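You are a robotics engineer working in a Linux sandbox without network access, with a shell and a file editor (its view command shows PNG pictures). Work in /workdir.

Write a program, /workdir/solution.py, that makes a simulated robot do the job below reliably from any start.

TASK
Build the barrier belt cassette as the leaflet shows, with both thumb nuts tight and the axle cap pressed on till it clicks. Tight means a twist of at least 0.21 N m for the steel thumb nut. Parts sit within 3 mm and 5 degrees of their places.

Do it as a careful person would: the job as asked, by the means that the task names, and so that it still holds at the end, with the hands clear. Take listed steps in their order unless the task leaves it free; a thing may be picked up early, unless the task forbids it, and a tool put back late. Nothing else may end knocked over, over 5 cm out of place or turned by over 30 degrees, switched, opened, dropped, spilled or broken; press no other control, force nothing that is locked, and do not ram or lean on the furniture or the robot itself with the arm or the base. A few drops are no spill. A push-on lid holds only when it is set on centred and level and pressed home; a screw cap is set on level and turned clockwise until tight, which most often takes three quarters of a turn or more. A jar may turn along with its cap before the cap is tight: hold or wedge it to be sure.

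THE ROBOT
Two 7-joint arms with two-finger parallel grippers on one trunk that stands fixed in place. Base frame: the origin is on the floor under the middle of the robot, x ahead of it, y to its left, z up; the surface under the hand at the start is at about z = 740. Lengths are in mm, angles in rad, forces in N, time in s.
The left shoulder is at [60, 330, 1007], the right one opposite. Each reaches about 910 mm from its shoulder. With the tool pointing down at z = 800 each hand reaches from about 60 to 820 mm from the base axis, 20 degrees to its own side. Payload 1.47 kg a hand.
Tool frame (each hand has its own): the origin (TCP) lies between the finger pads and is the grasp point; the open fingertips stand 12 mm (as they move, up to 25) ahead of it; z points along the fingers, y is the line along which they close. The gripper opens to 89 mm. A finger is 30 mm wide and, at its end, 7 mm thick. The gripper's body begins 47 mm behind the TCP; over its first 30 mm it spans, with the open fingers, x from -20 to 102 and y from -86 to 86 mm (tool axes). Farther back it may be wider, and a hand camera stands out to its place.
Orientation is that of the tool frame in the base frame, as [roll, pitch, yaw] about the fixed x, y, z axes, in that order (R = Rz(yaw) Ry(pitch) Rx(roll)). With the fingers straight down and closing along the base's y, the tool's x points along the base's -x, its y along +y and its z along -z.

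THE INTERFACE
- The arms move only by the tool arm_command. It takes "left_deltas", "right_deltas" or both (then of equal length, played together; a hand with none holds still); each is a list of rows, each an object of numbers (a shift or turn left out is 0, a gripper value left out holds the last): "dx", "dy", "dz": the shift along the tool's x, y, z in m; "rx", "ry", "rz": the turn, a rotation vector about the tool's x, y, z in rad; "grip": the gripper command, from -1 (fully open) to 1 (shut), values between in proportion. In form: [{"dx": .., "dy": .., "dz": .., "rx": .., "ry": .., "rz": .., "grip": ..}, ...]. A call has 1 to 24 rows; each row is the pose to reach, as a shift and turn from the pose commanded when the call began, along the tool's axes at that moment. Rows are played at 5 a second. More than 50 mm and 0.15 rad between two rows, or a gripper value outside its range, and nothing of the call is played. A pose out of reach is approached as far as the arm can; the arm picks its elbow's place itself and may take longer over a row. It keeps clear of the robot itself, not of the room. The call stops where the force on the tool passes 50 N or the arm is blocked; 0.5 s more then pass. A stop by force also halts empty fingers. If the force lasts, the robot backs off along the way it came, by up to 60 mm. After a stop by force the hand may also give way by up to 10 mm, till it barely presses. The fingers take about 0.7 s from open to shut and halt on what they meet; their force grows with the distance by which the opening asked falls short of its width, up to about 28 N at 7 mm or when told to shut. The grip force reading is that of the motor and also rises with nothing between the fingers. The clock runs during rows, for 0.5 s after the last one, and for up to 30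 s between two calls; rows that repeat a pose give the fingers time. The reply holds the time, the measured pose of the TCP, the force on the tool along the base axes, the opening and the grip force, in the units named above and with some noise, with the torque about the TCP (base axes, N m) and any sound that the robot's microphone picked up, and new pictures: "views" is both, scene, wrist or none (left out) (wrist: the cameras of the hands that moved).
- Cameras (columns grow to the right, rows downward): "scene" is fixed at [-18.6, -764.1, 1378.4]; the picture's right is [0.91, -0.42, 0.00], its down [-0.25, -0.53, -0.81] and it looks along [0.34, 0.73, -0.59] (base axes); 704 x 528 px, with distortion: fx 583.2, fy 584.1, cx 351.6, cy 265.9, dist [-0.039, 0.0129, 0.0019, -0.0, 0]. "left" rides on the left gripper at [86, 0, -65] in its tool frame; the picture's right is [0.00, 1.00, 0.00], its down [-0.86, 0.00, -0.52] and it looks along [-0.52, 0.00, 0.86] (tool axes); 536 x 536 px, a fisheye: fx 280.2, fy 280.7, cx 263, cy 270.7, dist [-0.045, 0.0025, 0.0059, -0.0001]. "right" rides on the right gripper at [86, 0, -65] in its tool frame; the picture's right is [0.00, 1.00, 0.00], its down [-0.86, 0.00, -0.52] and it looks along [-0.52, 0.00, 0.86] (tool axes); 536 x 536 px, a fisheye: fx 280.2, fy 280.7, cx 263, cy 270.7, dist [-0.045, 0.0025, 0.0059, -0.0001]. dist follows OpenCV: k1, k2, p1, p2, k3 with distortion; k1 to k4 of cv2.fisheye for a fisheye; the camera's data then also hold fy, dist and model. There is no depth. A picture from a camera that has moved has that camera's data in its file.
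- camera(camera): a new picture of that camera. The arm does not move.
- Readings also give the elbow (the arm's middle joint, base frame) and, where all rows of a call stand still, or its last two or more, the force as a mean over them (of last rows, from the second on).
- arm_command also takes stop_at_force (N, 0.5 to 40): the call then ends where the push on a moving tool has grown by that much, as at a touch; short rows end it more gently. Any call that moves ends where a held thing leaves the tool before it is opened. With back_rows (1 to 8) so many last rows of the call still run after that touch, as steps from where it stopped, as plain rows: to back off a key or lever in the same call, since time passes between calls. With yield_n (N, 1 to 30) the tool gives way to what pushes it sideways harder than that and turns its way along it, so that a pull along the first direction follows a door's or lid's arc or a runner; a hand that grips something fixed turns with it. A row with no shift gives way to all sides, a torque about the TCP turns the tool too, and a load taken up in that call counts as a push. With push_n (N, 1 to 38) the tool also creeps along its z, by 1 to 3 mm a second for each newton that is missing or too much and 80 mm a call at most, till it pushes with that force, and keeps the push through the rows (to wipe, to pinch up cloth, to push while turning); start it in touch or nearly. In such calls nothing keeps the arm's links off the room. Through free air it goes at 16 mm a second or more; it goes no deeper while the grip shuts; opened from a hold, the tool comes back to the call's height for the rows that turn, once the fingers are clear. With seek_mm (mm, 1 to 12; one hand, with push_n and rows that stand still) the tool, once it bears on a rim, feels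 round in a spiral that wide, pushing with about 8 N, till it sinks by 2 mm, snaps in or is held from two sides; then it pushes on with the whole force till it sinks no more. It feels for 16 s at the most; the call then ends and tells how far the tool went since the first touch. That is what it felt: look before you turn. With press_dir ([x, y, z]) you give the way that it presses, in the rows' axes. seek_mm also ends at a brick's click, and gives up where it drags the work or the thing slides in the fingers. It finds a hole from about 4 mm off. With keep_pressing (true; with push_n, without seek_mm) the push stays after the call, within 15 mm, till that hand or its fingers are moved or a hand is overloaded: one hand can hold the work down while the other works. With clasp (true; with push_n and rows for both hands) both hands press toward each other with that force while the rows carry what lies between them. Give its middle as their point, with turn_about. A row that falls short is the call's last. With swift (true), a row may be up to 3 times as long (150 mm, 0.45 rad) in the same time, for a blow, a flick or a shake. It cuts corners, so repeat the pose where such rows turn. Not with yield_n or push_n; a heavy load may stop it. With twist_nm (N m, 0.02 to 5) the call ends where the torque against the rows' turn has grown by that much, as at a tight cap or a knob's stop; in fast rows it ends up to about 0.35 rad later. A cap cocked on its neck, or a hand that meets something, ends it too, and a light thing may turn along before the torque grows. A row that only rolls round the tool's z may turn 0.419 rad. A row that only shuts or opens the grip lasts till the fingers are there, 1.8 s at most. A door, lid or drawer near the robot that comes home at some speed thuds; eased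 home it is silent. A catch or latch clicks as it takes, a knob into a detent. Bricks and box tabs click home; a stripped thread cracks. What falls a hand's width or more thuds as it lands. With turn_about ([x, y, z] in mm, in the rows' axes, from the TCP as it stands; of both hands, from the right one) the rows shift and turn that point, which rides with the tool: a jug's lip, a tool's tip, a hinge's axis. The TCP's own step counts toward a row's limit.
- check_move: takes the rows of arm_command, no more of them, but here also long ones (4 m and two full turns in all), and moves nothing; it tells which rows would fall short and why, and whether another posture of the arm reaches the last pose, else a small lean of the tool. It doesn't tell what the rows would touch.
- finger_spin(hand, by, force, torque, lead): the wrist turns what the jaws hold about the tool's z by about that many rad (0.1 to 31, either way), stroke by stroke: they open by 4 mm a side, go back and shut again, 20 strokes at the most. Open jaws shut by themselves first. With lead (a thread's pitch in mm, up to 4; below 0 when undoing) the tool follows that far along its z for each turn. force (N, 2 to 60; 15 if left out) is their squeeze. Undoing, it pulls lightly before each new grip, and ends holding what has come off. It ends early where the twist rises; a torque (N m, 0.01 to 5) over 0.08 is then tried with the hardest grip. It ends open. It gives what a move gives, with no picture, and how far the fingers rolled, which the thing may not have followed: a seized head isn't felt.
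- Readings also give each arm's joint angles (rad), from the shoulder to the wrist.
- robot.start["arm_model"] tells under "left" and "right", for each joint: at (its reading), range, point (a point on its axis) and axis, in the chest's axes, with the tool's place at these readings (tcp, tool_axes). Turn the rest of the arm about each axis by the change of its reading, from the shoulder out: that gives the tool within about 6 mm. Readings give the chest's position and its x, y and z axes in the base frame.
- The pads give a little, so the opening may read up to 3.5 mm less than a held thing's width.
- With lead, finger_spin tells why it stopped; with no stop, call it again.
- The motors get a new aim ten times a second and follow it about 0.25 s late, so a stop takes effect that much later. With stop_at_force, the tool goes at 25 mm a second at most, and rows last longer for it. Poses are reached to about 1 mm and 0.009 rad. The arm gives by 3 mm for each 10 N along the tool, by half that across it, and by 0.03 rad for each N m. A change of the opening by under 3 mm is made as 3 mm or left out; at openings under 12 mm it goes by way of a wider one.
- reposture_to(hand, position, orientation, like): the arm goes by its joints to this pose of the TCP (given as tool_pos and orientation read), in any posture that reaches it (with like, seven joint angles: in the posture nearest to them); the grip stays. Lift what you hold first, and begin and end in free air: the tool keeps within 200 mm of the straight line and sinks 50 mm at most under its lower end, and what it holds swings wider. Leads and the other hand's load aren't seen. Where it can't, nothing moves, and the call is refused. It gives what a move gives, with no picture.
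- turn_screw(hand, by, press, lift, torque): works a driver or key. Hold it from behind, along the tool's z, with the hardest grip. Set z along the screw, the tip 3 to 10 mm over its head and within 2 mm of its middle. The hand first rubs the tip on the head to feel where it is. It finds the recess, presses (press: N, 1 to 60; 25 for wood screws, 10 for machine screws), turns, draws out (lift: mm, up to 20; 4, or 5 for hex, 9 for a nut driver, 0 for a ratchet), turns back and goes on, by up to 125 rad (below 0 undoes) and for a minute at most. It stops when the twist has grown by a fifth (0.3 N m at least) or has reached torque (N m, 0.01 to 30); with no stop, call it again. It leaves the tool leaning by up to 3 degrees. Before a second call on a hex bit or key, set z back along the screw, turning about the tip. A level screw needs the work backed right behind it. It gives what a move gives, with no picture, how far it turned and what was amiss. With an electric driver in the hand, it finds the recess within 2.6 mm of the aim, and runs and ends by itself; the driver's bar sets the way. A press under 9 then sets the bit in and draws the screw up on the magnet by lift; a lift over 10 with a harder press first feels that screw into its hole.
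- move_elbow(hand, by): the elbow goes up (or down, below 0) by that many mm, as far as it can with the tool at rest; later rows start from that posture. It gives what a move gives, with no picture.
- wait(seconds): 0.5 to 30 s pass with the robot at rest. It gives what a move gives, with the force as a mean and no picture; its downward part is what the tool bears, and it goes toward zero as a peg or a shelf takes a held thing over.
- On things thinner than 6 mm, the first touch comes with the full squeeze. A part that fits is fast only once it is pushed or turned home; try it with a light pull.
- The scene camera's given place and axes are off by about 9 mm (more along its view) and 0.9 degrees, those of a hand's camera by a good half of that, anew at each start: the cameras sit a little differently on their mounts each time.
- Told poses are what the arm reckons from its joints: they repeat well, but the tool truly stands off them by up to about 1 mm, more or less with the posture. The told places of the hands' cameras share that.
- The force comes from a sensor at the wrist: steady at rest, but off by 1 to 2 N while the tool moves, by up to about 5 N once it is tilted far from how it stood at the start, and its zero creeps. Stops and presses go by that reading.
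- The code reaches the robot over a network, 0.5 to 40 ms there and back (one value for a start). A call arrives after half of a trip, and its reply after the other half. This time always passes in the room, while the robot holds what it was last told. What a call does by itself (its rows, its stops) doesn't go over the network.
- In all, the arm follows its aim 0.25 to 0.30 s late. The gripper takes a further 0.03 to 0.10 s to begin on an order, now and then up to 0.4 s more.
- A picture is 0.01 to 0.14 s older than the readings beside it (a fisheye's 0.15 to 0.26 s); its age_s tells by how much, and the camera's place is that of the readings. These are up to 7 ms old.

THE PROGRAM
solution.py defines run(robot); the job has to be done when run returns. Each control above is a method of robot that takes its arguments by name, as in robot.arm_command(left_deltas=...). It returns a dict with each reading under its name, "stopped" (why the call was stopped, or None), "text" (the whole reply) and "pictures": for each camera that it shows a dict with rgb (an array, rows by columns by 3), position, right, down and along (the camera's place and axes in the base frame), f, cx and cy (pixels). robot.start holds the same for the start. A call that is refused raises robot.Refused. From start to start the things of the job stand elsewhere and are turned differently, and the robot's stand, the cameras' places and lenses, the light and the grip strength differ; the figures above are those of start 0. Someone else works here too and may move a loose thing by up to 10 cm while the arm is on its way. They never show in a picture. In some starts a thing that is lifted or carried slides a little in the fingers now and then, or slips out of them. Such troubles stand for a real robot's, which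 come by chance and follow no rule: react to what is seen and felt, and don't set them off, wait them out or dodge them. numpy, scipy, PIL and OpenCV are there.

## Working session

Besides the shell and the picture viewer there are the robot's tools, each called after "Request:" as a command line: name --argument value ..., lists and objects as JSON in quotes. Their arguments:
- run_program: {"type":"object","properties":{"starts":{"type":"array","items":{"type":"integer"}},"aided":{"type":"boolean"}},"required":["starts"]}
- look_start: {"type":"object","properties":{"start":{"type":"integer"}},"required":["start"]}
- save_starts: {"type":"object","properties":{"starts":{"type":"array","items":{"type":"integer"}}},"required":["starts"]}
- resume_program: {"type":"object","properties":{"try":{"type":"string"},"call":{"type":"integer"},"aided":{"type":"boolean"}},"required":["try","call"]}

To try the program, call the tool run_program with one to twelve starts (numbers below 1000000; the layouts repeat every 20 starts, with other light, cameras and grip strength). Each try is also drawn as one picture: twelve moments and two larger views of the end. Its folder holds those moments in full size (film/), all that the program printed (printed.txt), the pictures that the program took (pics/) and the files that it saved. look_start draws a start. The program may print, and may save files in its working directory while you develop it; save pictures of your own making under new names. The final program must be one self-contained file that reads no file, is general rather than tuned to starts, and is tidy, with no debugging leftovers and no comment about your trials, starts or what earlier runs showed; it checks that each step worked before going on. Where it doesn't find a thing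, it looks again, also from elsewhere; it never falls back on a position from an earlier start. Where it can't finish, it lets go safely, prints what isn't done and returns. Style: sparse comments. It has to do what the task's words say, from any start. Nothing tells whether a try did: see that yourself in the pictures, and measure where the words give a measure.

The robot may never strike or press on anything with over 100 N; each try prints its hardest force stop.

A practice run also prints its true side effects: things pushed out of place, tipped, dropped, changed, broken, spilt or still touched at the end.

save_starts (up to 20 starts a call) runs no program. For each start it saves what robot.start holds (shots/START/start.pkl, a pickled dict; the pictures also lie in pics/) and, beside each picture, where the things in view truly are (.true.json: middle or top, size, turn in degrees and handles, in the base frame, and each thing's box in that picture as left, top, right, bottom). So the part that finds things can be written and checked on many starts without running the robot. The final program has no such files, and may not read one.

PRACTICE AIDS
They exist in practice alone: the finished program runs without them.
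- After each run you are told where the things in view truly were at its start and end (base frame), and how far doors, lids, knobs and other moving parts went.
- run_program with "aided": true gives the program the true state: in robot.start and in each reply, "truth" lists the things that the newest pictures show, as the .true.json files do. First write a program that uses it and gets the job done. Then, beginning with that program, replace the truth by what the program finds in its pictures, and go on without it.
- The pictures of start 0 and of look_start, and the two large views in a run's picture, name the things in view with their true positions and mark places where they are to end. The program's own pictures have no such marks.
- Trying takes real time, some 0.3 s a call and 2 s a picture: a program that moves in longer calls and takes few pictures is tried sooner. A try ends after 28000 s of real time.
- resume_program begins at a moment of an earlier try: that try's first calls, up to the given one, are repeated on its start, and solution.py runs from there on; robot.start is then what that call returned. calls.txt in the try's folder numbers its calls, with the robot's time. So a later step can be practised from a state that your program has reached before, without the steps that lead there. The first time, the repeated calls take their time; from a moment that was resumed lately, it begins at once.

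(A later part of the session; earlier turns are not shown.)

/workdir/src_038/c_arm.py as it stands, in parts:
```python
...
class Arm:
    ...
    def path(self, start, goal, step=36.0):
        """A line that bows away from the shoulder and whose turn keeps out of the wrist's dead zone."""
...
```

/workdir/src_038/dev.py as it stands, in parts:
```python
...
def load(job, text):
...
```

Request:
run_program --starts '[300,301,302,303,304,305,306,307,308,309,310,311]'

```text
start 300: the program ran to its end; ended at 1334 s after 613 calls; force stops 0; side effects: none; picture: runs/039_start300/film.png
truly, at the start (base frame, mm): cassette base middle [385.0, 31.0, 809.0], turned 91.0 degrees; nylon bush middle [538.0, -150.0, 747.0], turned 128.0 degrees; nylon bush middle [516.0, 63.0, 747.0], turned 29.0 degrees; spring drum middle [519.0, -84.0, 747.0], turned 174.0 degrees; red belt spool middle [249.0, -76.0, 765.0], turned -55.0 degrees; brake pad middle [316.0, -426.0, 747.0], turned 177.0 degrees; corner pillar middle [293.0, 304.0, 799.0], turned -112.0 degrees; corner pillar middle [272.0, 253.0, 799.0], turned -112.0 degrees; corner pillar middle [348.0, 282.0, 799.0], turned -112.0 degrees; corner pillar middle [328.0, 231.0, 799.0], turned -112.0 degrees; belt roller middle [252.0, 202.0, 796.0], turned -112.0 degrees; belt roller middle [307.0, 180.0, 796.0], turned -112.0 degrees; wall panel middle [437.0, -256.0, 798.0], turned 1.0 degrees; wall panel middle [437.0, -306.0, 798.0], turned 1.0 degrees; wall panel middle [438.0, -356.0, 798.0], turned 1.0 degrees; cassette lid middle [478.0, 216.0, 750.0], turned 103.0 degrees
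truly, at the end (base frame, mm): cassette base middle [385.0, 31.0, 809.0], turned 91.0 degrees; corner pillar middle [337.0, -19.0, 799.0], turned -97.0 degrees; corner pillar middle [336.0, 79.0, 799.0], turned 4.0 degrees; corner pillar middle [435.0, -17.0, 799.0], turned 25.0 degrees; belt roller middle [437.0, 20.0, 796.0], turned -172.0 degrees; belt roller middle [437.0, 42.0, 796.0], turned -66.0 degrees; wall panel middle [332.0, 30.0, 798.0], turned 91.0 degrees; wall panel middle [386.0, -22.0, 798.0], turned 1.0 degrees; cassette lid middle [386.0, 31.0, 855.0], turned -179.0 degrees; steel thumb nut middle [433.0, 81.0, 859.0], turned -45.0 degrees; steel thumb nut middle [337.0, -19.0, 859.0], turned 117.0 degrees; axle cap middle [385.0, 31.0, 874.0], turned -130.0 degrees; panel stand middle [437.0, -306.0, 753.0], turned -89.0 degrees

start 301: the program ran to its end; ended at 1342 s after 614 calls; force stops 0; side effects: none; picture: runs/039_start301/film.png
truly, at the start (base frame, mm): cassette base middle [504.0, 40.0, 809.0], turned -166.0 degrees; nylon bush middle [239.0, -336.0, 747.0], turned 25.0 degrees; nylon bush middle [509.0, -246.0, 747.0], turned -115.0 degrees; spring drum middle [251.0, -124.0, 747.0], turned -134.0 degrees; red belt spool middle [356.0, 46.0, 765.0], turned 117.0 degrees; brake pad middle [308.0, -381.0, 747.0], turned -19.0 degrees; brake pad middle [549.0, -134.0, 747.0], turned -134.0 degrees; corner pillar middle [270.0, 281.0, 799.0], turned -104.0 degrees; corner pillar middle [256.0, 227.0, 799.0], turned -104.0 degrees; corner pillar middle [328.0, 266.0, 799.0], turned -104.0 degrees; corner pillar middle [315.0, 213.0, 799.0], turned -104.0 degrees; belt roller middle [243.0, 174.0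, 796.0], turned -104.0 degrees; belt roller middle [301.0, 159.0, 796.0], turned -104.0 degrees; wall panel middle [378.0, -137.0, 798.0], turned 7.0 degrees; wall panel middle [385.0, -187.0, 798.0], turned 7.0 degrees; wall panel middle [391.0, -237.0, 798.0], turned 7.0 degrees
truly, at the end (base frame, mm): cassette base middle [504.0, 41.0, 809.0], turned -166.0 degrees; spring drum middle [504.0, 40.0, 773.0], turned -64.0 degrees; red belt spool middle [504.0, 40.0, 805.0], turned -169.0 degrees; brake pad middle [480.0, 35.0, 759.0], turned -167.0 degrees; corner pillar middle [564.0, 4.0, 799.0], turned -166.0 degrees; corner pillar middle [445.0, 76.0, 799.0], turned -75.0 degrees; corner pillar middle [540.0, 99.0, 799.0], turned 29.0 degrees; corner pillar middle [468.0, -19.0, 799.0], turned 45.0 degrees; wall panel middle [517.0, -11.0, 798.0], turned 14.0 degrees; wall panel middle [453.0, 28.0, 798.0], turned 104.0 degrees; wall panel middle [555.0, 53.0, 798.0], turned -76.0 degrees; cassette lid middle [505.0, 40.0, 855.0], turned 14.0 degrees; steel thumb nut middle [445.0, 77.0, 859.0], turned 92.0 degrees; steel thumb nut middle [563.0, 5.0, 859.0], turned -161.0 degrees; axle cap middle [504.0, 41.0, 874.0], turned -61.0 degrees

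start 302: the program ran to its end; ended at 1400 s after 626 calls; force stops 0; side effects: none; picture: runs/039_start302/film.png
truly, at the start (base frame, mm): cassette base middle [343.0, -160.0, 809.0], turned -63.0 degrees; nylon bush middle [337.0, -546.0, 747.0], turned -72.0 degrees; nylon bush middle [315.0, -468.0, 747.0], turned 20.0 degrees; spring drum middle [271.0, -351.0, 747.0], turned -9.0 degrees; red belt spool middle [498.0, -280.0, 765.0], turned -58.0 degrees; brake pad middle [310.0, -286.0, 747.0], turned -53.0 degrees; brake pad middle [477.0, -195.0, 747.0], turned 93.0 degrees; corner pillar middle [243.0, 101.0, 799.0], turned -94.0 degrees; corner pillar middle [240.0, 46.0, 799.0], turned -94.0 degrees; corner pillar middle [303.0, 97.0, 799.0], turned -94.0 degrees; corner pillar middle [300.0, 42.0, 799.0], turned -94.0 degrees; belt roller middle [236.0, -9.0, 796.0], turned -94.0 degrees; belt roller middle [296.0, -12.0, 796.0], turned -94.0 degrees; wall panel middle [439.0, -443.0, 798.0], turned 14.0 degrees; wall panel middle [450.0, -491.0, 798.0], turned 14.0 degrees; wall panel middle [462.0, -540.0, 798.0], turned 14.0 degrees
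truly, at the end (base frame, mm): cassette base middle [343.0, -160.0, 809.0], turned -63.0 degrees; corner pillar middle [365.0, -94.0, 799.0], turned 157.0 degrees; corner pillar middle [278.0, -138.0, 799.0], turned 67.0 degrees; corner pillar middle [321.0, -225.0, 799.0], turned -158.0 degrees; corner pillar middle [409.0, -182.0, 799.0], turned -54.0 degrees; belt roller middle [293.0, -172.0, 796.0], turned -158.0 degrees; belt roller middle [303.0, -192.0, 796.0], turned -112.0 degrees; wall panel middle [367.0, -207.0, 798.0], turned 27.0 degrees; wall panel middle [390.0, -136.0, 798.0], turned -63.0 degrees; cassette lid middle [342.0, -160.0, 855.0], turned 116.0 degrees; steel thumb nut middle [321.0, -225.0, 859.0], turned -166.0 degrees; steel thumb nut middle [365.0, -94.0, 859.0], turned 33.0 degrees; axle cap middle [343.0, -160.0, 874.0], turned 134.0 degrees; panel stand middle [450.0, -491.0, 753.0], turned -76.0 degrees

start 303: the program ran to its end; ended at 2094 s after 1001 calls; force stops 0; side effects: none; picture: runs/039_start303/film.png
truly, at the start (base frame, mm): cassette base middle [548.0, 37.0, 809.0], turned -170.0 degrees; nylon bush middle [422.0, -40.0, 747.0], turned -140.0 degrees; nylon bush middle [389.0, 38.0, 747.0], turned -169.0 degrees; spring drum middle [400.0, -194.0, 747.0], turned -57.0 degrees; red belt spool middle [671.0, -239.0, 765.0], turned -174.0 degrees; brake pad middle [380.0, -320.0, 747.0], turned -146.0 degrees; brake pad middle [482.0, -63.0, 747.0], turned -2.0 degrees; corner pillar middle [369.0, 215.0, 799.0], turned -88.0 degrees; corner pillar middle [371.0, 160.0, 799.0], turned -88.0 degrees; corner pillar middle [428.0, 217.0, 799.0], turned -88.0 degrees; corner pillar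 middle [431.0, 162.0, 799.0], turned -88.0 degrees; belt roller middle [373.0, 105.0, 796.0], turned -88.0 degrees; belt roller middle [433.0, 108.0, 796.0], turned -88.0 degrees; wall panel middle [555.0, -200.0, 798.0], turned 0.0 degrees; wall panel middle [555.0, -250.0, 798.0], turned 0.0 degrees; wall panel middle [555.0, -300.0, 798.0], turned 0.0 degrees
truly, at the end (base frame, mm): cassette base middle [548.0, 37.0, 809.0], turned -170.0 degrees; spring drum middle [548.0, 38.0, 773.0], turned 56.0 degrees; red belt spool middle [548.0, 38.0, 805.0], turned -29.0 degrees; brake pad middle [523.0, 33.0, 759.0], turned 10.0 degrees; corner pillar middle [508.0, -19.0, 799.0], turned 90.0 degrees; corner pillar middle [605.0, -3.0, 799.0], turned -34.0 degrees; corner pillar middle [492.0, 77.0, 799.0], turned -33.0 degrees; corner pillar middle [588.0, 94.0, 799.0], turned 57.0 degrees; belt roller middle [529.0, 86.0, 796.0], turned 57.0 degrees; belt roller middle [550.0, 90.0, 796.0], turned 82.0 degrees; wall panel middle [557.0, -15.0, 798.0], turned 10.0 degrees; wall panel middle [600.0, 46.0, 798.0], turned 100.0 degrees; wall panel middle [496.0, 29.0, 798.0], turned 100.0 degrees; cassette lid middle [548.0, 37.0, 855.0], turned -170.0 degrees; steel thumb nut middle [604.0, -3.0, 859.0], turned 6.0 degrees; steel thumb nut middle [491.0, 78.0, 859.0], turned 162.0 degrees

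start 304: the program ran to its end; ended at 1502 s after 702 calls; force stops 0; side effects: none; picture: runs/039_start304/film.png
truly, at the start (base frame, mm): cassette base middle [356.0, 41.0, 809.0], turned -88.0 degrees; nylon bush middle [471.0, -202.0, 747.0], turned 53.0 degrees; nylon bush middle [551.0, -28.0, 747.0], turned -161.0 degrees; spring drum middle [368.0, -141.0, 747.0], turned -120.0 degrees; red belt spool middle [477.0, 82.0, 765.0], turned 171.0 degrees; brake pad middle [261.0, -138.0, 747.0], turned 16.0 degrees; brake pad middle [212.0, -85.0, 747.0], turned -170.0 degrees; corner pillar middle [260.0, 267.0, 799.0], turned -88.0 degrees; corner pillar middle [261.0, 212.0, 799.0], turned -88.0 degrees; corner pillar middle [320.0, 269.0, 799.0], turned -88.0 degrees; corner pillar middle [321.0, 214.0, 799.0], turned -88.0 degrees; belt roller middle [263.0, 157.0, 796.0], turned -88.0 degrees; belt roller middle [323.0, 159.0, 796.0], turned -88.0 degrees; wall panel middle [353.0, -300.0, 798.0], turned 29.0 degrees; wall panel middle [377.0, -344.0, 798.0], turned 29.0 degrees; wall panel middle [401.0, -387.0, 798.0], turned 29.0 degrees
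truly, at the end (base frame, mm): cassette base middle [354.0, 42.0, 809.0], turned -87.0 degrees; corner pillar middle [401.0, 93.0, 799.0], turned -70.0 degrees; corner pillar middle [308.0, -10.0, 799.0], turned -71.0 degrees; corner pillar middle [406.0, -5.0, 799.0], turned -10.0 degrees; corner pillar middle [303.0, 89.0, 799.0], turned 4.0 degrees; belt roller middle [303.0, 50.0, 796.0], turned -25.0 degrees; belt roller middle [304.0, 28.0, 796.0], turned -40.0 degrees; wall panel middle [357.0, -11.0, 798.0], turned 3.0 degrees; wall panel middle [407.0, 44.0, 798.0], turned 93.0 degrees; cassette lid middle [355.0, 41.0, 855.0], turned 93.0 degrees; steel thumb nut middle [401.0, 93.0, 859.0], turned -89.0 degrees; steel thumb nut middle [308.0, -10.0, 859.0], turned 66.0 degrees; axle cap middle [354.0, 42.0, 874.0], turned 142.0 degrees; panel stand middle [377.0, -343.0, 753.0], turned -61.0 degrees

start 305: the program ran to its end; ended at 1246 s after 559 calls; force stops 0; side effects: none; picture: runs/039_start305/film.png
truly, at the start (base frame, mm): cassette base middle [362.0, -212.0, 809.0], turned 83.0 degrees; nylon bush middle [301.0, 9.0, 747.0], turned -150.0 degrees; nylon bush middle [528.0, -132.0, 747.0], turned -76.0 degrees; spring drum middle [570.0, -37.0, 747.0], turned -104.0 degrees; red belt spool middle [442.0, -28.0, 765.0], turned 160.0 degrees; brake pad middle [335.0, -359.0, 747.0], turned -108.0 degrees; brake pad middle [640.0, -294.0, 747.0], turned 15.0 degrees; corner pillar middle [370.0, 252.0, 799.0], turned -82.0 degrees; corner pillar middle [378.0, 198.0, 799.0], turned -82.0 degrees; corner pillar middle [429.0, 261.0, 799.0], turned -82.0 degrees; corner pillar middle [437.0, 206.0, 799.0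], turned -82.0 degrees; belt roller middle [386.0, 143.0, 796.0], turned -82.0 degrees; belt roller middle [445.0, 152.0, 796.0], turned -82.0 degrees; wall panel middle [504.0, -252.0, 798.0], turned 12.0 degrees; wall panel middle [515.0, -301.0, 798.0], turned 12.0 degrees; wall panel middle [525.0, -350.0, 798.0], turned 12.0 degrees
truly, at the end (base frame, mm): cassette base middle [363.0, -213.0, 809.0], turned 84.0 degrees; corner pillar middle [417.0, -170.0, 799.0], turned 32.0 degrees; corner pillar middle [309.0, -256.0, 799.0], turned -28.0 degrees; corner pillar middle [320.0, -159.0, 799.0], turned 32.0 degrees; corner pillar middle [407.0, -267.0, 799.0], turned -43.0 degrees; belt roller middle [413.0, -230.0, 796.0], turned -43.0 degrees; belt roller middle [414.0, -207.0, 796.0], turned -58.0 degrees; wall panel middle [310.0, -206.0, 798.0], turned 83.0 degrees; wall panel middle [357.0, -265.0, 798.0], turned -6.0 degrees; wall panel middle [368.0, -160.0, 798.0], turned -7.0 degrees; cassette lid middle [363.0, -213.0, 855.0], turned -96.0 degrees; steel thumb nut middle [417.0, -169.0, 859.0], turned 117.0 degrees; steel thumb nut middle [308.0, -256.0, 859.0], turned 160.0 degrees; axle cap middle [363.0, -213.0, 874.0], turned -107.0 degrees

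start 306: the program ran to its end; ended at 1631 s after 715 calls; force stops 0; side effects: none; picture: runs/039_start306/film.png
truly, at the start (base frame, mm): cassette base middle [302.0, -49.0, 809.0], turned 173.0 degrees; nylon bush middle [518.0, 26.0, 747.0], turned 48.0 degrees; nylon bush middle [607.0, -410.0, 747.0], turned 102.0 degrees; spring drum middle [357.0, -288.0, 747.0], turned -10.0 degrees; red belt spool middle [541.0, -149.0, 765.0], turned 8.0 degrees; brake pad middle [414.0, -86.0, 747.0], turned -106.0 degrees; brake pad middle [422.0, -177.0, 747.0], turned -157.0 degrees; corner pillar middle [261.0, 240.0, 799.0], turned -101.0 degrees; corner pillar middle [250.0, 186.0, 799.0], turned -101.0 degrees; corner pillar middle [320.0, 228.0, 799.0], turned -101.0 degrees; corner pillar middle [309.0, 174.0, 799.0], turned -101.0 degrees; belt roller middle [240.0, 132.0, 796.0], turned -101.0 degrees; belt roller middle [299.0, 120.0, 796.0], turned -101.0 degrees; wall panel middle [455.0, -300.0, 798.0], turned 0.0 degrees; wall panel middle [455.0, -350.0, 798.0], turned 0.0 degrees; wall panel middle [455.0, -400.0, 798.0], turned 0.0 degrees
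truly, at the end (base frame, mm): cassette base middle [302.0, -49.0, 809.0], turned 173.0 degrees; red belt spool middle [302.0, -49.0, 805.0], turned 136.0 degrees; corner pillar middle [345.0, -104.0, 799.0], turned -93.0 degrees; corner pillar middle [260.0, 6.0, 799.0], turned -4.0 degrees; corner pillar middle [357.0, -6.0, 799.0], turned 28.0 degrees; corner pillar middle [247.0, -92.0, 799.0], turned -48.0 degrees; belt roller middle [320.0, 1.0, 796.0], turned -48.0 degrees; belt roller middle [298.0, 3.0, 796.0], turned 27.0 degrees; wall panel middle [295.0, -102.0, 798.0], turned -7.0 degrees; wall panel middle [355.0, -55.0, 798.0], turned 83.0 degrees; wall panel middle [250.0, -42.0, 798.0], turned 83.0 degrees; cassette lid middle [302.0, -49.0, 855.0], turned 83.0 degrees; steel thumb nut middle [344.0, -104.0, 859.0], turned 53.0 degrees; steel thumb nut middle [259.0, 6.0, 859.0], turned -90.0 degrees; axle cap middle [302.0, -49.0, 874.0], turned -46.0 degrees; panel stand middle [455.0, -350.0, 753.0], turned -90.0 degrees

start 307: the program ran to its end; ended at 1211 s after 556 calls; force stops 0; side effects: none; picture: runs/039_start307/film.png
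truly, at the start (base frame, mm): cassette base middle [400.0, 108.0, 809.0], turned 88.0 degrees; nylon bush middle [455.0, -61.0, 747.0], turned 130.0 degrees; nylon bush middle [560.0, 45.0, 747.0], turned -22.0 degrees; spring drum middle [300.0, -126.0, 747.0], turned -105.0 degrees; red belt spool middle [573.0, 137.0, 765.0], turned -130.0 degrees; brake pad middle [521.0, -119.0, 747.0], turned -32.0 degrees; brake pad middle [544.0, -40.0, 747.0], turned 64.0 degrees; corner pillar middle [318.0, 335.0, 799.0], turned -98.0 degrees; corner pillar middle [310.0, 281.0, 799.0], turned -98.0 degrees; corner pillar middle [377.0, 327.0, 799.0], turned -98.0 degrees; corner pillar middle [370.0, 273.0, 799.0], turned -98.0 degrees; belt roller middle [303.0, 227.0, 796.0], turned -98.0 degrees; belt roller middle [362.0, 218.0, 796.0], turned -98.0 degrees; wall panel middle [490.0, -247.0, 798.0], turned 11.0 degrees; wall panel middle [500.0, -296.0, 798.0], turned 11.0 degrees; wall panel middle [509.0, -345.0, 798.0], turned 11.0 degrees
truly, at the end (base frame, mm): cassette base middle [400.0, 107.0, 809.0], turned 88.0 degrees; spring drum middle [401.0, 107.0, 773.0], turned -59.0 degrees; red belt spool middle [401.0, 107.0, 805.0], turned -150.0 degrees; corner pillar middle [448.0, 56.0, 799.0], turned -70.0 degrees; corner pillar middle [353.0, 157.0, 799.0], turned -99.0 degrees; corner pillar middle [451.0, 154.0, 799.0], turned 25.0 degrees; corner pillar middle [350.0, 59.0, 799.0], turned 21.0 degrees; belt roller middle [452.0, 116.0, 796.0], turned -70.0 degrees; belt roller middle [451.0, 94.0, 796.0], turned -55.0 degrees; wall panel middle [399.0, 54.0, 798.0], turned -2.0 degrees; wall panel middle [348.0, 109.0, 798.0], turned 88.0 degrees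; cassette lid middle [401.0, 107.0, 855.0], turned 88.0 degrees; steel thumb nut middle [451.0, 155.0, 859.0], turned -32.0 degrees; steel thumb nut middle [350.0, 60.0, 859.0], turned 75.0 degrees; axle cap middle [400.0, 107.0, 874.0], turned 143.0 degrees; panel stand middle [499.0, -296.0, 753.0], turned -79.0 degrees

start 308: the program ran to its end; ended at 1239 s after 563 calls; force stops 0; side effects: none; picture: runs/039_start308/film.png
truly, at the start (base frame, mm): cassette base middle [498.0, 49.0, 809.0], turned 82.0 degrees; nylon bush middle [364.0, -367.0, 747.0], turned 142.0 degrees; nylon bush middle [619.0, -65.0, 747.0], turned -178.0 degrees; spring drum middle [622.0, 62.0, 747.0], turned -67.0 degrees; red belt spool middle [570.0, -159.0, 765.0], turned 111.0 degrees; brake pad middle [343.0, -15.0, 747.0], turned 159.0 degrees; brake pad middle [405.0, -221.0, 747.0], turned -72.0 degrees; corner pillar middle [406.0, 313.0, 799.0], turned -82.0 degrees; corner pillar middle [413.0, 259.0, 799.0], turned -82.0 degrees; corner pillar middle [465.0, 322.0, 799.0], turned -82.0 degrees; corner pillar middle [473.0, 267.0, 799.0], turned -82.0 degrees; belt roller middle [421.0, 204.0, 796.0], turned -82.0 degrees; belt roller middle [481.0, 213.0, 796.0], turned -82.0 degrees; wall panel middle [556.0, -285.0, 798.0], turned 15.0 degrees; wall panel middle [569.0, -333.0, 798.0], turned 15.0 degrees; wall panel middle [581.0, -381.0, 798.0], turned 15.0 degrees
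truly, at the end (base frame, mm): cassette base middle [498.0, 49.0, 809.0], turned 82.0 degrees; corner pillar middle [457.0, 105.0, 799.0], turned 29.0 degrees; corner pillar middle [443.0, 7.0, 799.0], turned 29.0 degrees; corner pillar middle [540.0, -7.0, 799.0], turned 29.0 degrees; belt roller middle [547.0, 31.0, 796.0], turned -45.0 degrees; wall panel middle [490.0, -3.0, 798.0], turned -9.0 degrees; wall panel middle [446.0, 57.0, 798.0], turned 81.0 degrees; cassette lid middle [499.0, 49.0, 855.0], turned 82.0 degrees; steel thumb nut middle [442.0, 8.0, 859.0], turned 125.0 degrees; steel thumb nut middle [554.0, 90.0, 859.0], turned 29.0 degrees; axle cap middle [498.0, 49.0, 874.0], turned -62.0 degrees

start 309: the program ran to its end; ended at 1293 s after 585 calls; force stops 0; side effects: none; picture: runs/039_start309/film.png
truly, at the start (base frame, mm): cassette base middle [522.0, -113.0, 809.0], turned 88.0 degrees; nylon bush middle [303.0, -447.0, 747.0], turned 52.0 degrees; nylon bush middle [462.0, -580.0, 747.0], turned -142.0 degrees; spring drum middle [297.0, -244.0, 747.0], turned 129.0 degrees; red belt spool middle [408.0, -297.0, 765.0], turned 144.0 degrees; brake pad middle [270.0, 35.0, 747.0], turned -97.0 degrees; brake pad middle [320.0, -44.0, 747.0], turned -124.0 degrees; corner pillar middle [352.0, 233.0, 799.0], turned -94.0 degrees; corner pillar middle [348.0, 178.0, 799.0], turned -94.0 degrees; corner pillar middle [411.0, 229.0, 799.0], turned -94.0 degrees; corner pillar middle [408.0, 174.0, 799.0], turned -94.0 degrees; belt roller middle [344.0, 123.0, 796.0], turned -94.0 degrees; belt roller middle [404.0, 119.0, 796.0], turned -94.0 degrees; wall panel middle [561.0, -253.0, 798.0], turned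 3.0 degrees; wall panel middle [563.0, -303.0, 798.0], turned 3.0 degrees; wall panel middle [566.0, -353.0, 798.0], turned 3.0 degrees
truly, at the end (base frame, mm): cassette base middle [523.0, -113.0, 809.0], turned 88.0 degrees; red belt spool middle [523.0, -112.0, 805.0], turned -127.0 degrees; corner pillar middle [472.0, -161.0, 799.0], turned -52.0 degrees; corner pillar middle [476.0, -62.0, 799.0], turned 38.0 degrees; corner pillar middle [570.0, -163.0, 799.0], turned -36.0 degrees; belt roller middle [573.0, -125.0, 796.0], turned -126.0 degrees; wall panel middle [470.0, -111.0, 798.0], turned -92.0 degrees; wall panel middle [521.0, -166.0, 798.0], turned -2.0 degrees; cassette lid middle [523.0, -112.0, 855.0], turned -2.0 degrees; steel thumb nut middle [573.0, -65.0, 859.0], turned 7.0 degrees; steel thumb nut middle [472.0, -160.0, 859.0], turned -89.0 degrees; axle cap middle [523.0, -113.0, 874.0], turned -47.0 degrees

start 310: the program ran to its end; ended at 1221 s after 555 calls; force stops 0; side effects: none; picture: runs/039_start310/film.png
truly, at the start (base frame, mm): cassette base middle [388.0, 0.0, 809.0], turned -89.0 degrees; nylon bush middle [528.0, 57.0, 747.0], turned -3.0 degrees; nylon bush middle [503.0, 3.0, 747.0], turned -75.0 degrees; spring drum middle [251.0, 42.0, 747.0], turned 102.0 degrees; red belt spool middle [523.0, -148.0, 765.0], turned -79.0 degrees; brake pad middle [491.0, -67.0, 747.0], turned -74.0 degrees; brake pad middle [236.0, -286.0, 747.0], turned 31.0 degrees; corner pillar middle [249.0, 249.0, 799.0], turned -76.0 degrees; corner pillar middle [262.0, 196.0, 799.0], turned -76.0 degrees; corner pillar middle [307.0, 264.0, 799.0], turned -76.0 degrees; corner pillar middle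 [320.0, 211.0, 799.0], turned -76.0 degrees; belt roller middle [276.0, 143.0, 796.0], turned -76.0 degrees; belt roller middle [334.0, 157.0, 796.0], turned -76.0 degrees; wall panel middle [355.0, -310.0, 798.0], turned 23.0 degrees; wall panel middle [374.0, -356.0, 798.0], turned 23.0 degrees; wall panel middle [393.0, -402.0, 798.0], turned 23.0 degrees
truly, at the end (base frame, mm): cassette base middle [388.0, -1.0, 809.0], turned -89.0 degrees; spring drum middle [388.0, -1.0, 773.0], turned 102.0 degrees; red belt spool middle [389.0, 0.0, 805.0], turned -2.0 degrees; corner pillar middle [340.0, -51.0, 799.0], turned 31.0 degrees; corner pillar middle [439.0, -48.0, 799.0], turned 15.0 degrees; corner pillar middle [338.0, 47.0, 799.0], turned 65.0 degrees; belt roller middle [338.0, -13.0, 796.0], turned -29.0 degrees; belt roller middle [337.0, 9.0, 796.0], turned -15.0 degrees; wall panel middle [389.0, -53.0, 798.0], turned 1.0 degrees; cassette lid middle [389.0, -1.0, 855.0], turned -88.0 degrees; steel thumb nut middle [340.0, -51.0, 859.0], turned 46.0 degrees; steel thumb nut middle [436.0, 50.0, 859.0], turned 87.0 degrees; axle cap middle [388.0, -1.0, 874.0], turned 87.0 degrees; panel stand middle [374.0, -356.0, 753.0], turned -67.0 degrees

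start 311: the program ran to its end; ended at 1392 s after 641 calls; force stops 0; side effects: none; picture: runs/039_start311/film.png
truly, at the start (base frame, mm): cassette base middle [469.0, -107.0, 809.0], turned -150.0 degrees; nylon bush middle [455.0, -322.0, 747.0], turned -128.0 degrees; nylon bush middle [354.0, -221.0, 747.0], turned 97.0 degrees; spring drum middle [505.0, -467.0, 747.0], turned 155.0 degrees; red belt spool middle [650.0, -121.0, 765.0], turned -10.0 degrees; brake pad middle [661.0, -188.0, 747.0], turned -111.0 degrees; brake pad middle [332.0, -180.0, 747.0], turned 52.0 degrees; corner pillar middle [349.0, 186.0, 799.0], turned -73.0 degrees; corner pillar middle [365.0, 134.0, 799.0], turned -73.0 degrees; corner pillar middle [406.0, 203.0, 799.0], turned -73.0 degrees; corner pillar middle [422.0, 151.0, 799.0], turned -73.0 degrees; belt roller middle [380.0, 81.0, 796.0], turned -73.0 degrees; belt roller middle [438.0, 98.0, 796.0], turned -73.0 degrees; wall panel middle [583.0, -267.0, 798.0], turned -9.0 degrees; wall panel middle [575.0, -316.0, 798.0], turned -9.0 degrees; wall panel middle [567.0, -366.0, 798.0], turned -9.0 degrees
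truly, at the end (base frame, mm): cassette base middle [470.0, -107.0, 809.0], turned -149.0 degrees; spring drum middle [470.0, -107.0, 773.0], turned -40.0 degrees; red belt spool middle [470.0, -107.0, 805.0], turned -34.0 degrees; corner pillar middle [487.0, -40.0, 799.0], turned 94.0 degrees; corner pillar middle [403.0, -91.0, 799.0], turned 62.0 degrees; corner pillar middle [454.0, -175.0, 799.0], turned 94.0 degrees; corner pillar middle [537.0, -124.0, 799.0], turned 49.0 degrees; wall panel middle [497.0, -153.0, 798.0], turned 31.0 degrees; wall panel middle [515.0, -80.0, 798.0], turned -59.0 degrees; wall panel middle [424.0, -134.0, 798.0], turned -59.0 degrees; cassette lid middle [470.0, -107.0, 855.0], turned 121.0 degrees; steel thumb nut middle [403.0, -91.0, 859.0], turned 73.0 degrees; steel thumb nut middle [537.0, -124.0, 859.0], turned 127.0 degrees; axle cap middle [470.0, -107.0, 874.0], turned 13.0 degrees
```

```bash
cd /workdir; for d in runs/039_start*; do echo "== $d: $(cat $d/printed.txt | head -5)"; done; ls runs/039_start300 runs/039_start300/film; head -5 runs/039_start300/calls.txt | cut -c1-250; tail -12 runs/039_start303/calls.txt | cut -c1-250
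```

```text
== runs/039_start300: 
== runs/039_start301: 
== runs/039_start302: 
== runs/039_start303: 
== runs/039_start304: 
== runs/039_start305: 
== runs/039_start306: 
== runs/039_start307: 
== runs/039_start308: 
== runs/039_start309: 
== runs/039_start310: 
== runs/039_start311: 
runs/039_start300:
calls.txt
film
film.png
pics
printed.txt
solution.py

runs/039_start300/film:
00_0s.png
01_41s.png
02_85s.png
03_140s.png
04_209s.png
05_291s.png
06_404s.png
07_555s.png
08_724s.png
09_898s.png
10_1092s.png
11_1334s.png
1 3.5 s reposture_to
2 7.5 s reposture_to
3 10.0 s reposture_to
4 10.8 s arm_command
5 10.8 s camera
990 2077.9 s arm_command
991 2079.0 s arm_command
992 2081.3 s arm_command
993 2084.7 s arm_command
994 2085.8 s arm_command
995 2087.2 s arm_command
996 2089.5 s arm_command
997 2090.2 s arm_command
998 2090.2 s camera
999 2091.3 s arm_command
1000 2093.3 s reposture_to
1001 2094.1 s reposture_to
```

View /workdir/runs/039_start303/film.png

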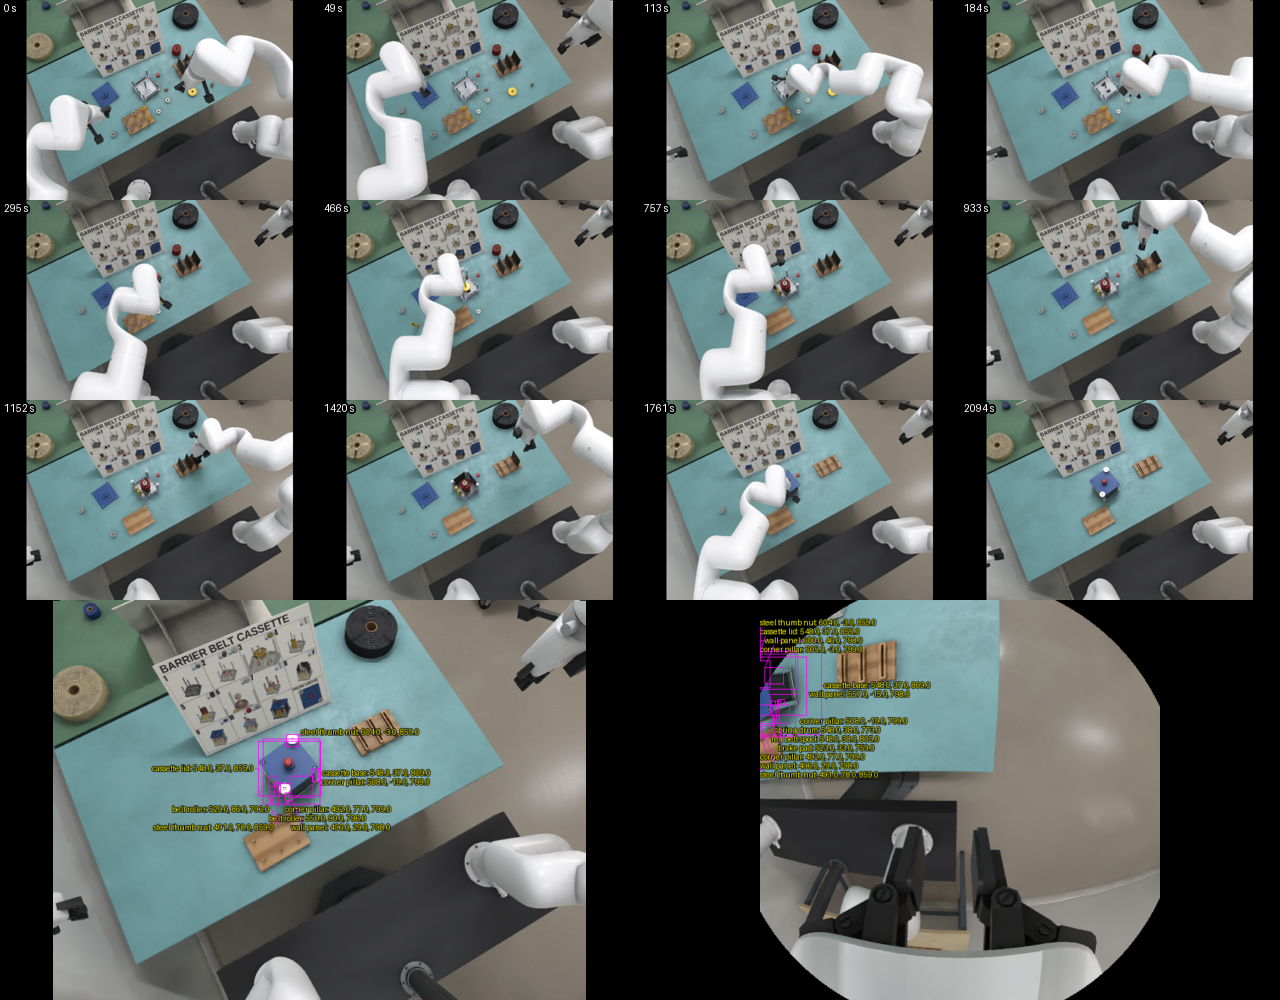

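```bash
cd /workdir && cat lab3.py t56.py t57.py; ls runs/039_start300/pics | head -8; ls runs/039_start300/pics | wc -l; for d in runs/039_start*; do echo "$d cams $(grep -c camera $d/calls.txt) spin $(grep -c finger_spin $d/calls.txt) swing $(grep -c reposture $d/calls.txt)"; done
```

```text
# views of a final-build run: V=final_views('030_start109') -> dict picture number -> View (lazy), with calibration and bench
exec(open('/workdir/lab.py').read())
class Lazy:
    def __init__(s,run):
        s.d=f'/workdir/runs/{run}';s.arms={k:FakeArm(k) for k in ('left','right')}
        for a in s.arms.values(): a.gain=None
        s.files={int(os.path.basename(f).split('_')[0]):f for f in glob.glob(s.d+'/pics/*.png')};s.files.pop(0);s.nums=sorted(s.files);s.cache={}
        b=s.bench=Bench();allv=[];close=[]
        for nums,k in ((s.nums[:8],4),(s.nums[8:15],3)):
            vs=[s[n] for n in nums]
            if b.base is None:
                b.base=max([candidates(v,b.built,shift(440,-50),250,np.arange(72)*TURN/72,3,1)[0] for v in vs[:k]],key=lambda f:f[1])[0]
            b.base,sup=calibrate(vs[k:],vs[:k],b.built,b.base);allv+=vs[:k];close+=vs[k:]
        b.register(allv);b.map_clutter(allv+close)
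    def __getitem__(s,n):
        if n not in s.cache:
            f=s.files[n];p=json.load(open(f[:-4]+'.json'));p['rgb']=cv2.imread(f)[...,::-1]
            a=s.arms[f[:-4].split('_')[-1]];t=shift(*np.subtract(p['position'],(0,0,740)));t[:3,:3]=Rotation.from_matrix(np.array([p['right'],p['down'],p['along']]).T).as_matrix()
            a.pose=t@inverse(NOM);s.cache[n]=View(p,a)
        return s.cache[n]
    def four(s,n): i=s.nums.index(n);return [s[m] for m in s.nums[i:i+4]]
    def upto(s,k):
        b=s.bench;b.built=built(k);b.todo=STEPS[k:];b.things=[t for t in b.things if t.kind in {st.kind for st in b.todo}]
def log(*a): pass
import sys,json,glob,os,numpy as np
d=sys.argv[1];calls=[l.split() for l in open(d+'/calls.txt')];cam=[c for c in calls if c[3]=='camera']
fs=[f for f in sorted(glob.glob(d+'/pics/*.json'),key=lambda f:int(os.path.basename(f).split('_')[0])) if not os.path.basename(f).startswith('000')]
out=[]
for c,f in zip(cam,fs):
    p=json.load(open(f))
    if float(sys.argv[2])<=float(c[1])<=float(sys.argv[3]): out.append('%s/%ss %s%s(%.0f %.0f %.0f)'%(c[0],c[1].split('.')[0],os.path.basename(f).split('_')[0],os.path.basename(f).split('_')[1][0],*np.subtract(p['position'],(0,0,740))))
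print('  '.join(out))
# t57.py RUNDIR x y z half pic... : crops round a table point (z over table)
import sys,json,glob,cv2,numpy as np
d=sys.argv[1];P=np.array(list(map(float,sys.argv[2:5])))+(0,0,740);h=int(sys.argv[5]);ims=[]
for n in sys.argv[6:]:
    if ':' in n:
        n,xy=n.split(':');P=np.r_[list(map(float,xy.split(','))),P[2]]
    f=glob.glob(f'{d}/pics/{int(n):03d}_*.json')[0];p=json.load(open(f));im=cv2.imread(f[:-4]+'png')
    s=np.array([p['right'],p['down'],p['along']])@(P-p['position']);o=np.hypot(*s[:2]);a=np.arctan2(o,s[2])
    u=s[:2]*a*np.polyval(np.r_[p['dist'][::-1],1],a*a)/o*(p['f'],p['fy'])+(p['cx'],p['cy'])
    c=cv2.resize(cv2.getRectSubPix(im,(2*h,2*h),tuple(map(float,u))),(300,300),interpolation=cv2.INTER_CUBIC);cv2.putText(c,n,(5,20),0,.6,(0,0,255),2);ims.append(c)
while len(ims)%4: ims.append(ims[0]*0)
cv2.imwrite('v/sheet.png',np.vstack([np.hstack(ims[i:i+4]) for i in range(0,len(ims),4)]))
000_left.json
000_left.png
000_right.json
000_right.png
000_scene.json
000_scene.png
006_right.json
006_right.png
216
runs/039_start300 cams 105 spin 6 swing 44
runs/039_start301 cams 103 spin 6 swing 44
runs/039_start302 cams 107 spin 6 swing 41
runs/039_start303 cams 175 spin 6 swing 66
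runs/039_start304 cams 130 spin 6 swing 51
runs/039_start305 cams 93 spin 6 swing 38
runs/039_start306 cams 118 spin 12 swing 50
runs/039_start307 cams 94 spin 6 swing 37
runs/039_start308 cams 93 spin 6 swing 40
runs/039_start309 cams 99 spin 6 swing 42
runs/039_start310 cams 93 spin 6 swing 39
runs/039_start311 cams 109 spin 6 swing 46
```

```bash
cd /workdir && cat > t68.py <<'E'
# look-rounds in final-build runs
import sys,json,glob,os,numpy as np
for d in sorted(glob.glob('runs/'+sys.argv[1])):
    calls=[l.split() for l in open(d+'/calls.txt')];cam=[c for c in calls if c[3]=='camera']
    fs=[f for f in sorted(glob.glob(d+'/pics/*.json'),key=lambda f:int(os.path.basename(f).split('_')[0])) if not os.path.basename(f).startswith('000')]
    P=np.array([np.subtract(json.load(open(f))['position'],(0,0,740)) for f in fs]);N=[os.path.basename(f).split('_')[0] for f in fs]
    out=[];i=15
    while i<len(P)-3:
        if np.abs(P[i:i+4,2]-(325,290,325,290)).max()<8:
            out.append('%ss pic%s prev%s(%.0f,%.0f)'%(cam[i][1].split('.')[0],N[i],N[i-1],*P[i:i+4,:2].mean(0)));i+=4
        else: i+=1
    print(d[5:],len(fs),'; '.join(out))
E
python3 t68.py '039*'
```

```text
039_start300 105 348s pic244 prev231(398,103); 859s pic572 prev562(516,398)
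039_start301 103 1074s pic602 prev592(514,386)
039_start302 107 193s pic130 prev127(409,-327); 294s pic197 prev194(414,-329)
039_start303 175 296s pic215 prev201(465,65); 326s pic231 prev224(450,-33); 410s pic265 prev241(495,382); 851s pic541 prev538(594,-211); 879s pic555 prev552(646,-295); 904s pic570 prev567(598,-370); 1094s pic673 prev661(577,-188); 1199s pic731 prev725(599,-274); 1372s pic838 prev832(604,-273)
039_start304 130 114s pic088 prev085(274,-132); 238s pic174 prev170(351,-204); 263s pic189 prev186(469,-397); 289s pic205 prev202(456,-378); 317s pic220 prev217(421,-232); 342s pic236 prev232(459,-98); 423s pic272 prev257(365,64)
039_start305 93 
039_start306 118 118s pic088 prev085(455,-215); 1104s pic599 prev576(495,382); 1193s pic642 prev623(350,-117); 1279s pic674 prev651(454,142); 1359s pic705 prev683(452,113)
039_start307 94 
039_start308 93 
039_start309 99 
039_start310 93 
039_start311 109 821s pic544 prev535(570,92); 1124s pic629 prev607(516,299)
```

```bash
cd /workdir && python3 t56.py runs/039_start306 1000 1700; echo; grep -n "finger_spin" runs/039_start306/calls.txt | cut -d: -f2 | tr '\n' ';'; echo; python3 t56.py runs/039_start305 60 1700
```

```text
523/1044s 576l(320 -53 248)  544/1104s 599l(434 275 324)  547/1108s 602l(576 317 289)  550/1112s 605l(559 464 324)  553/1116s 608l(410 473 289)  557/1121s 612l(431 453 274)  560/1129s 615l(430 453 119)  568/1145s 623l(306 -63 258)  586/1193s 642l(228 -111 324)  589/1197s 645l(328 -220 289)  592/1201s 648l(451 -138 325)  595/1205s 651l(394 -1 289)  617/1279s 674l(345 82 324)  620/1282s 677l(488 43 289)  623/1286s 680l(552 177 325)  626/1290s 683l(432 264 289)  647/1359s 705l(340 61 324)  650/1363s 708l(481 13 288)  653/1367s 711l(552 143 324)  656/1371s 714l(437 236 289)  660/1377s 719l(523 141 274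)  663/1385s 722l(523 141 119)  670/1395s 729l(315 -58 257)  681/1574s 742l(355 -188 248)  687/1584s 748r(518 -414 274)  690/1591s 751r(517 -415 122)  698/1605s 759r(308 -46 257)  712/1626s 773r(354 20 304)

517 935.8 s finger_spin;518 996.1 s finger_spin;519 1039.6 s finger_spin;573 1171.3 s finger_spin;574 1173.4 s finger_spin;575 1175.5 s finger_spin;576 1177.6 s finger_spin;577 1179.7 s finger_spin;578 1181.8 s finger_spin;675 1466.4 s finger_spin;676 1526.6 s finger_spin;677 1570.2 s finger_spin;
42/61s 051l(342 -211 299)  45/65s 055l(357 -232 265)  48/69s 058l(381 -219 300)  51/73s 062l(372 -195 264)  57/89s 070r(386 -310 288)  60/97s 074r(387 -310 130)  67/105s 082r(361 -219 278)  74/117s 090r(401 -179 132)  82/129s 100r(402 -180 260)  87/134s 106r(689 -246 290)  90/142s 110r(688 -245 132)  97/153s 118r(365 -202 279)  104/164s 126r(390 -252 134)  112/177s 135r(390 -250 263)  117/182s 140r(571 -206 275)  120/190s 144r(571 -207 117)  127/199s 152r(382 -207 256)  137/217s 163r(395 -292 247)  142/223s 169r(569 -123 274)  145/231s 172r(568 -123 114)  152/241s 180r(377 -218 254)  162/259s 191r(351 -297 249)  168/270s 198l(385 90 274)  171/274s 201l(384 92 203)  178/285s 209l(361 -219 318)  188/305s 220l(383 -287 247)  193/311s 226l(325 83 274)  196/315s 229l(325 83 203)  203/326s 237l(364 -218 319)  213/347s 248l(403 -314 247)  218/352s 253l(367 -72 274)  221/359s 256l(367 -72 151)  228/372s 264l(368 -221 287)  238/392s 275l(449 -199 247)  243/400s 280l(219 -14 274)  246/408s 284l(218 -13 118)  253/418s 291l(358 -223 257)  263/434s 302l(278 -224 248)  268/440s 307l(387 187 275)  271/445s 310l(387 186 208)  278/457s 318l(368 -219 318)  288/477s 329l(406 -168 247)  293/486s 334l(377 146 274)  296/490s 337l(377 146 210)  303/501s 344l(368 -218 320)  313/522s 355l(395 -352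 247)  318/529s 360l(328 178 274)  321/533s 364l(327 177 209)  328/545s 371l(364 -232 320)  338/566s 382l(503 -179 247)  344/576s 388r(422 123 275)  347/580s 391r(420 122 209)  354/591s 399r(369 -195 318)  364/612s 409r(393 -266 248)  369/617s 414r(599 -282 274)  372/621s 417r(598 -282 207)  379/632s 425r(366 -188 326)  390/652s 436r(440 -275 248)  395/657s 442r(587 -232 274)  398/661s 445r(587 -233 208)  405/672s 452r(390 -214 325)  416/692s 464r(320 -121 248)  421/697s 469r(610 -333 274)  424/702s 472r(609 -334 207)  431/712s 479r(367 -213 325)  448/741s 497r(452 -170 247)  454/748s 503l(606 21 274)  457/756s 506l(606 20 123)  464/767s 513l(358 -228 262)  474/782s 524l(440 -178 247)  479/790s 529l(336 18 275)  482/798s 532l(335 19 119)  489/809s 540l(358 -224 256)  500/993s 554l(436 -252 249)  505/999s 559l(368 317 274)  508/1007s 562l(368 317 120)  515/1019s 569l(374 -212 257)  526/1189s 582l(344 -335 246)  532/1200s 588r(335 -419 275)  535/1208s 591r(334 -419 120)  542/1218s 599r(382 -203 255)  556/1240s 613r(416 -280 304)
```

View /workdir/runs/039_start306/film.png

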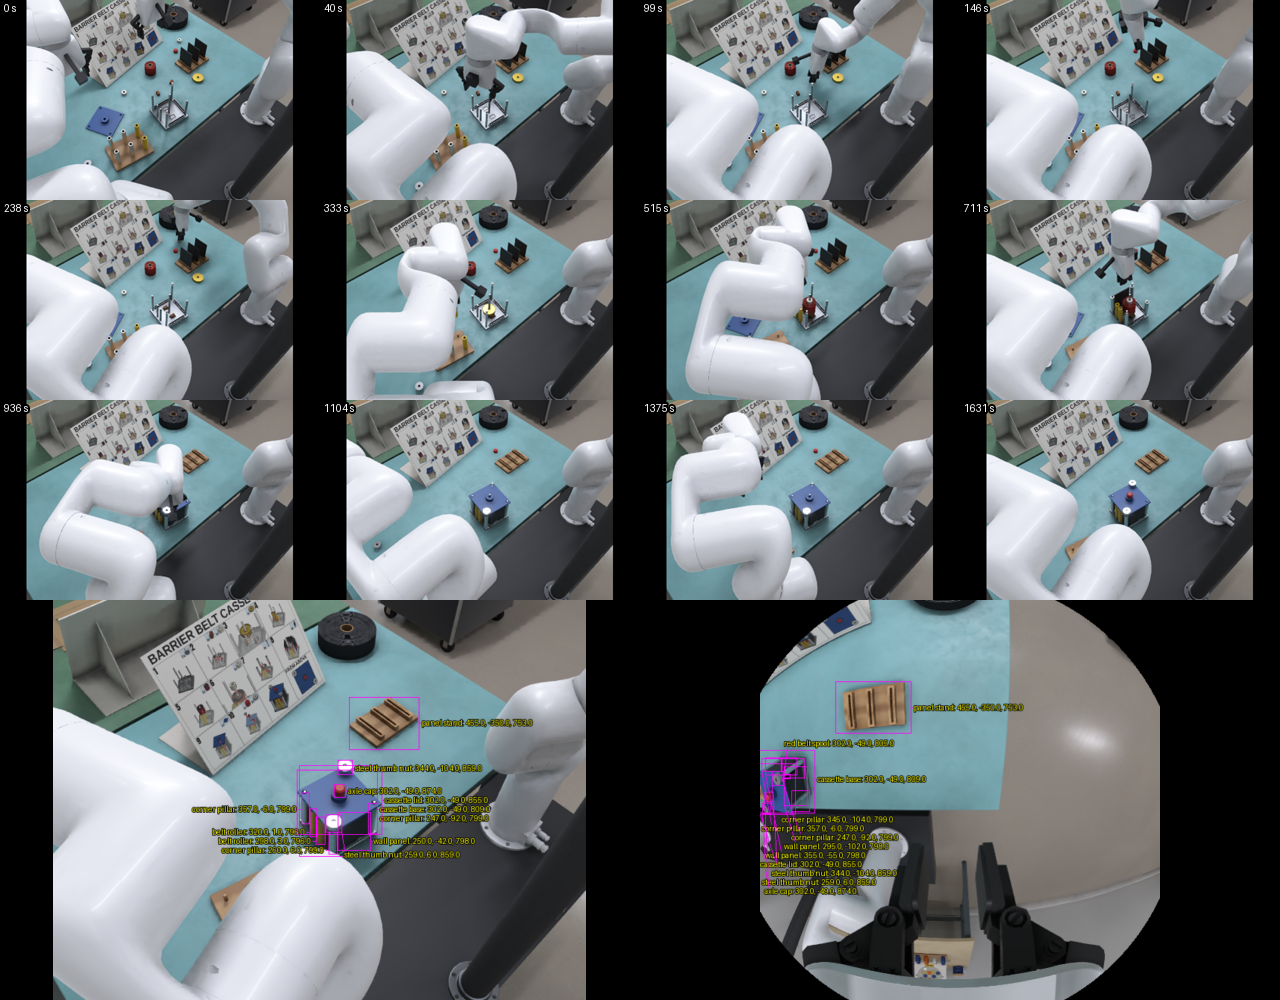

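```bash
cd /workdir && cat > t69.py <<'E'
# inner-state montage of final-build runs: t69.py GLOB  bases from args file
import sys,json,glob,os,cv2,numpy as np
B=json.loads(sys.argv[2]);rows=[[],[],[]]
for d in sorted(glob.glob('runs/'+sys.argv[1])):
    s=d.split('start')[1]
    if s not in B: continue
    fs=[f for f in sorted(glob.glob(d+'/pics/*.json'),key=lambda f:int(os.path.basename(f).split('_')[0])) if not os.path.basename(f).startswith('000')]
    J=[json.load(open(f)) for f in fs];P=np.array([np.subtract(j['position'],(0,0,740)) for j in J])
    done=[i for i in range(15,len(P)) if abs(P[i,2]-248)<2.8 and np.hypot(*(P[i,:2]-B[s]))<170]
    for row,i,z,h in zip(rows,(done[0],done[-4],len(P)-1),(15,100,115),(62,95,85)):
        p=J[i];im=cv2.imread(fs[i][:-4]+'png');v=np.array([p['right'],p['down'],p['along']])@(np.r_[B[s],740+z]-p['position']);o=np.hypot(*v[:2]);a=np.arctan2(o,v[2])
        u=v[:2]*a*np.polyval(np.r_[p['dist'][::-1],1],a*a)/o*(p['f'],p['fy'])+(p['cx'],p['cy'])
        c=cv2.resize(cv2.getRectSubPix(im,(2*h,2*h),tuple(map(float,u))),(250,250),interpolation=cv2.INTER_CUBIC);cv2.putText(c,s,(5,20),0,.6,(0,0,255),2);row.append(c)
out=[]
for k in range(0,len(rows[0]),6):
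    for row in rows[:2]:
        r=row[k:k+6];r+=[r[0]*0]*(6-len(r));out.append(np.hstack(r))
cv2.imwrite('v/inner.png',np.vstack(out))
E
python3 t69.py '039*' '{"300":[385,31],"301":[504,40],"302":[343,-160],"303":[548,37],"304":[355,42],"305":[363,-213],"306":[302,-49],"307":[400,107],"308":[498,49],"309":[523,-113],"310":[388,0],"311":[470,-107]}'
python3 - <<'E'
import cv2,glob,numpy as np
ims=[]
for d in sorted(glob.glob('/workdir/runs/039*')):
    im=cv2.imread(sorted(glob.glob(d+'/film/*.png'))[-1]);im=cv2.resize(im,(400,300),interpolation=cv2.INTER_AREA);cv2.putText(im,d[-3:],(5,20),0,.6,(0,0,255),2);ims.append(im)
cv2.imwrite('/workdir/v/ends.png',np.vstack([np.hstack(ims[i:i+4]) for i in (0,4,8)]))
E
```

```text
(no output)
```

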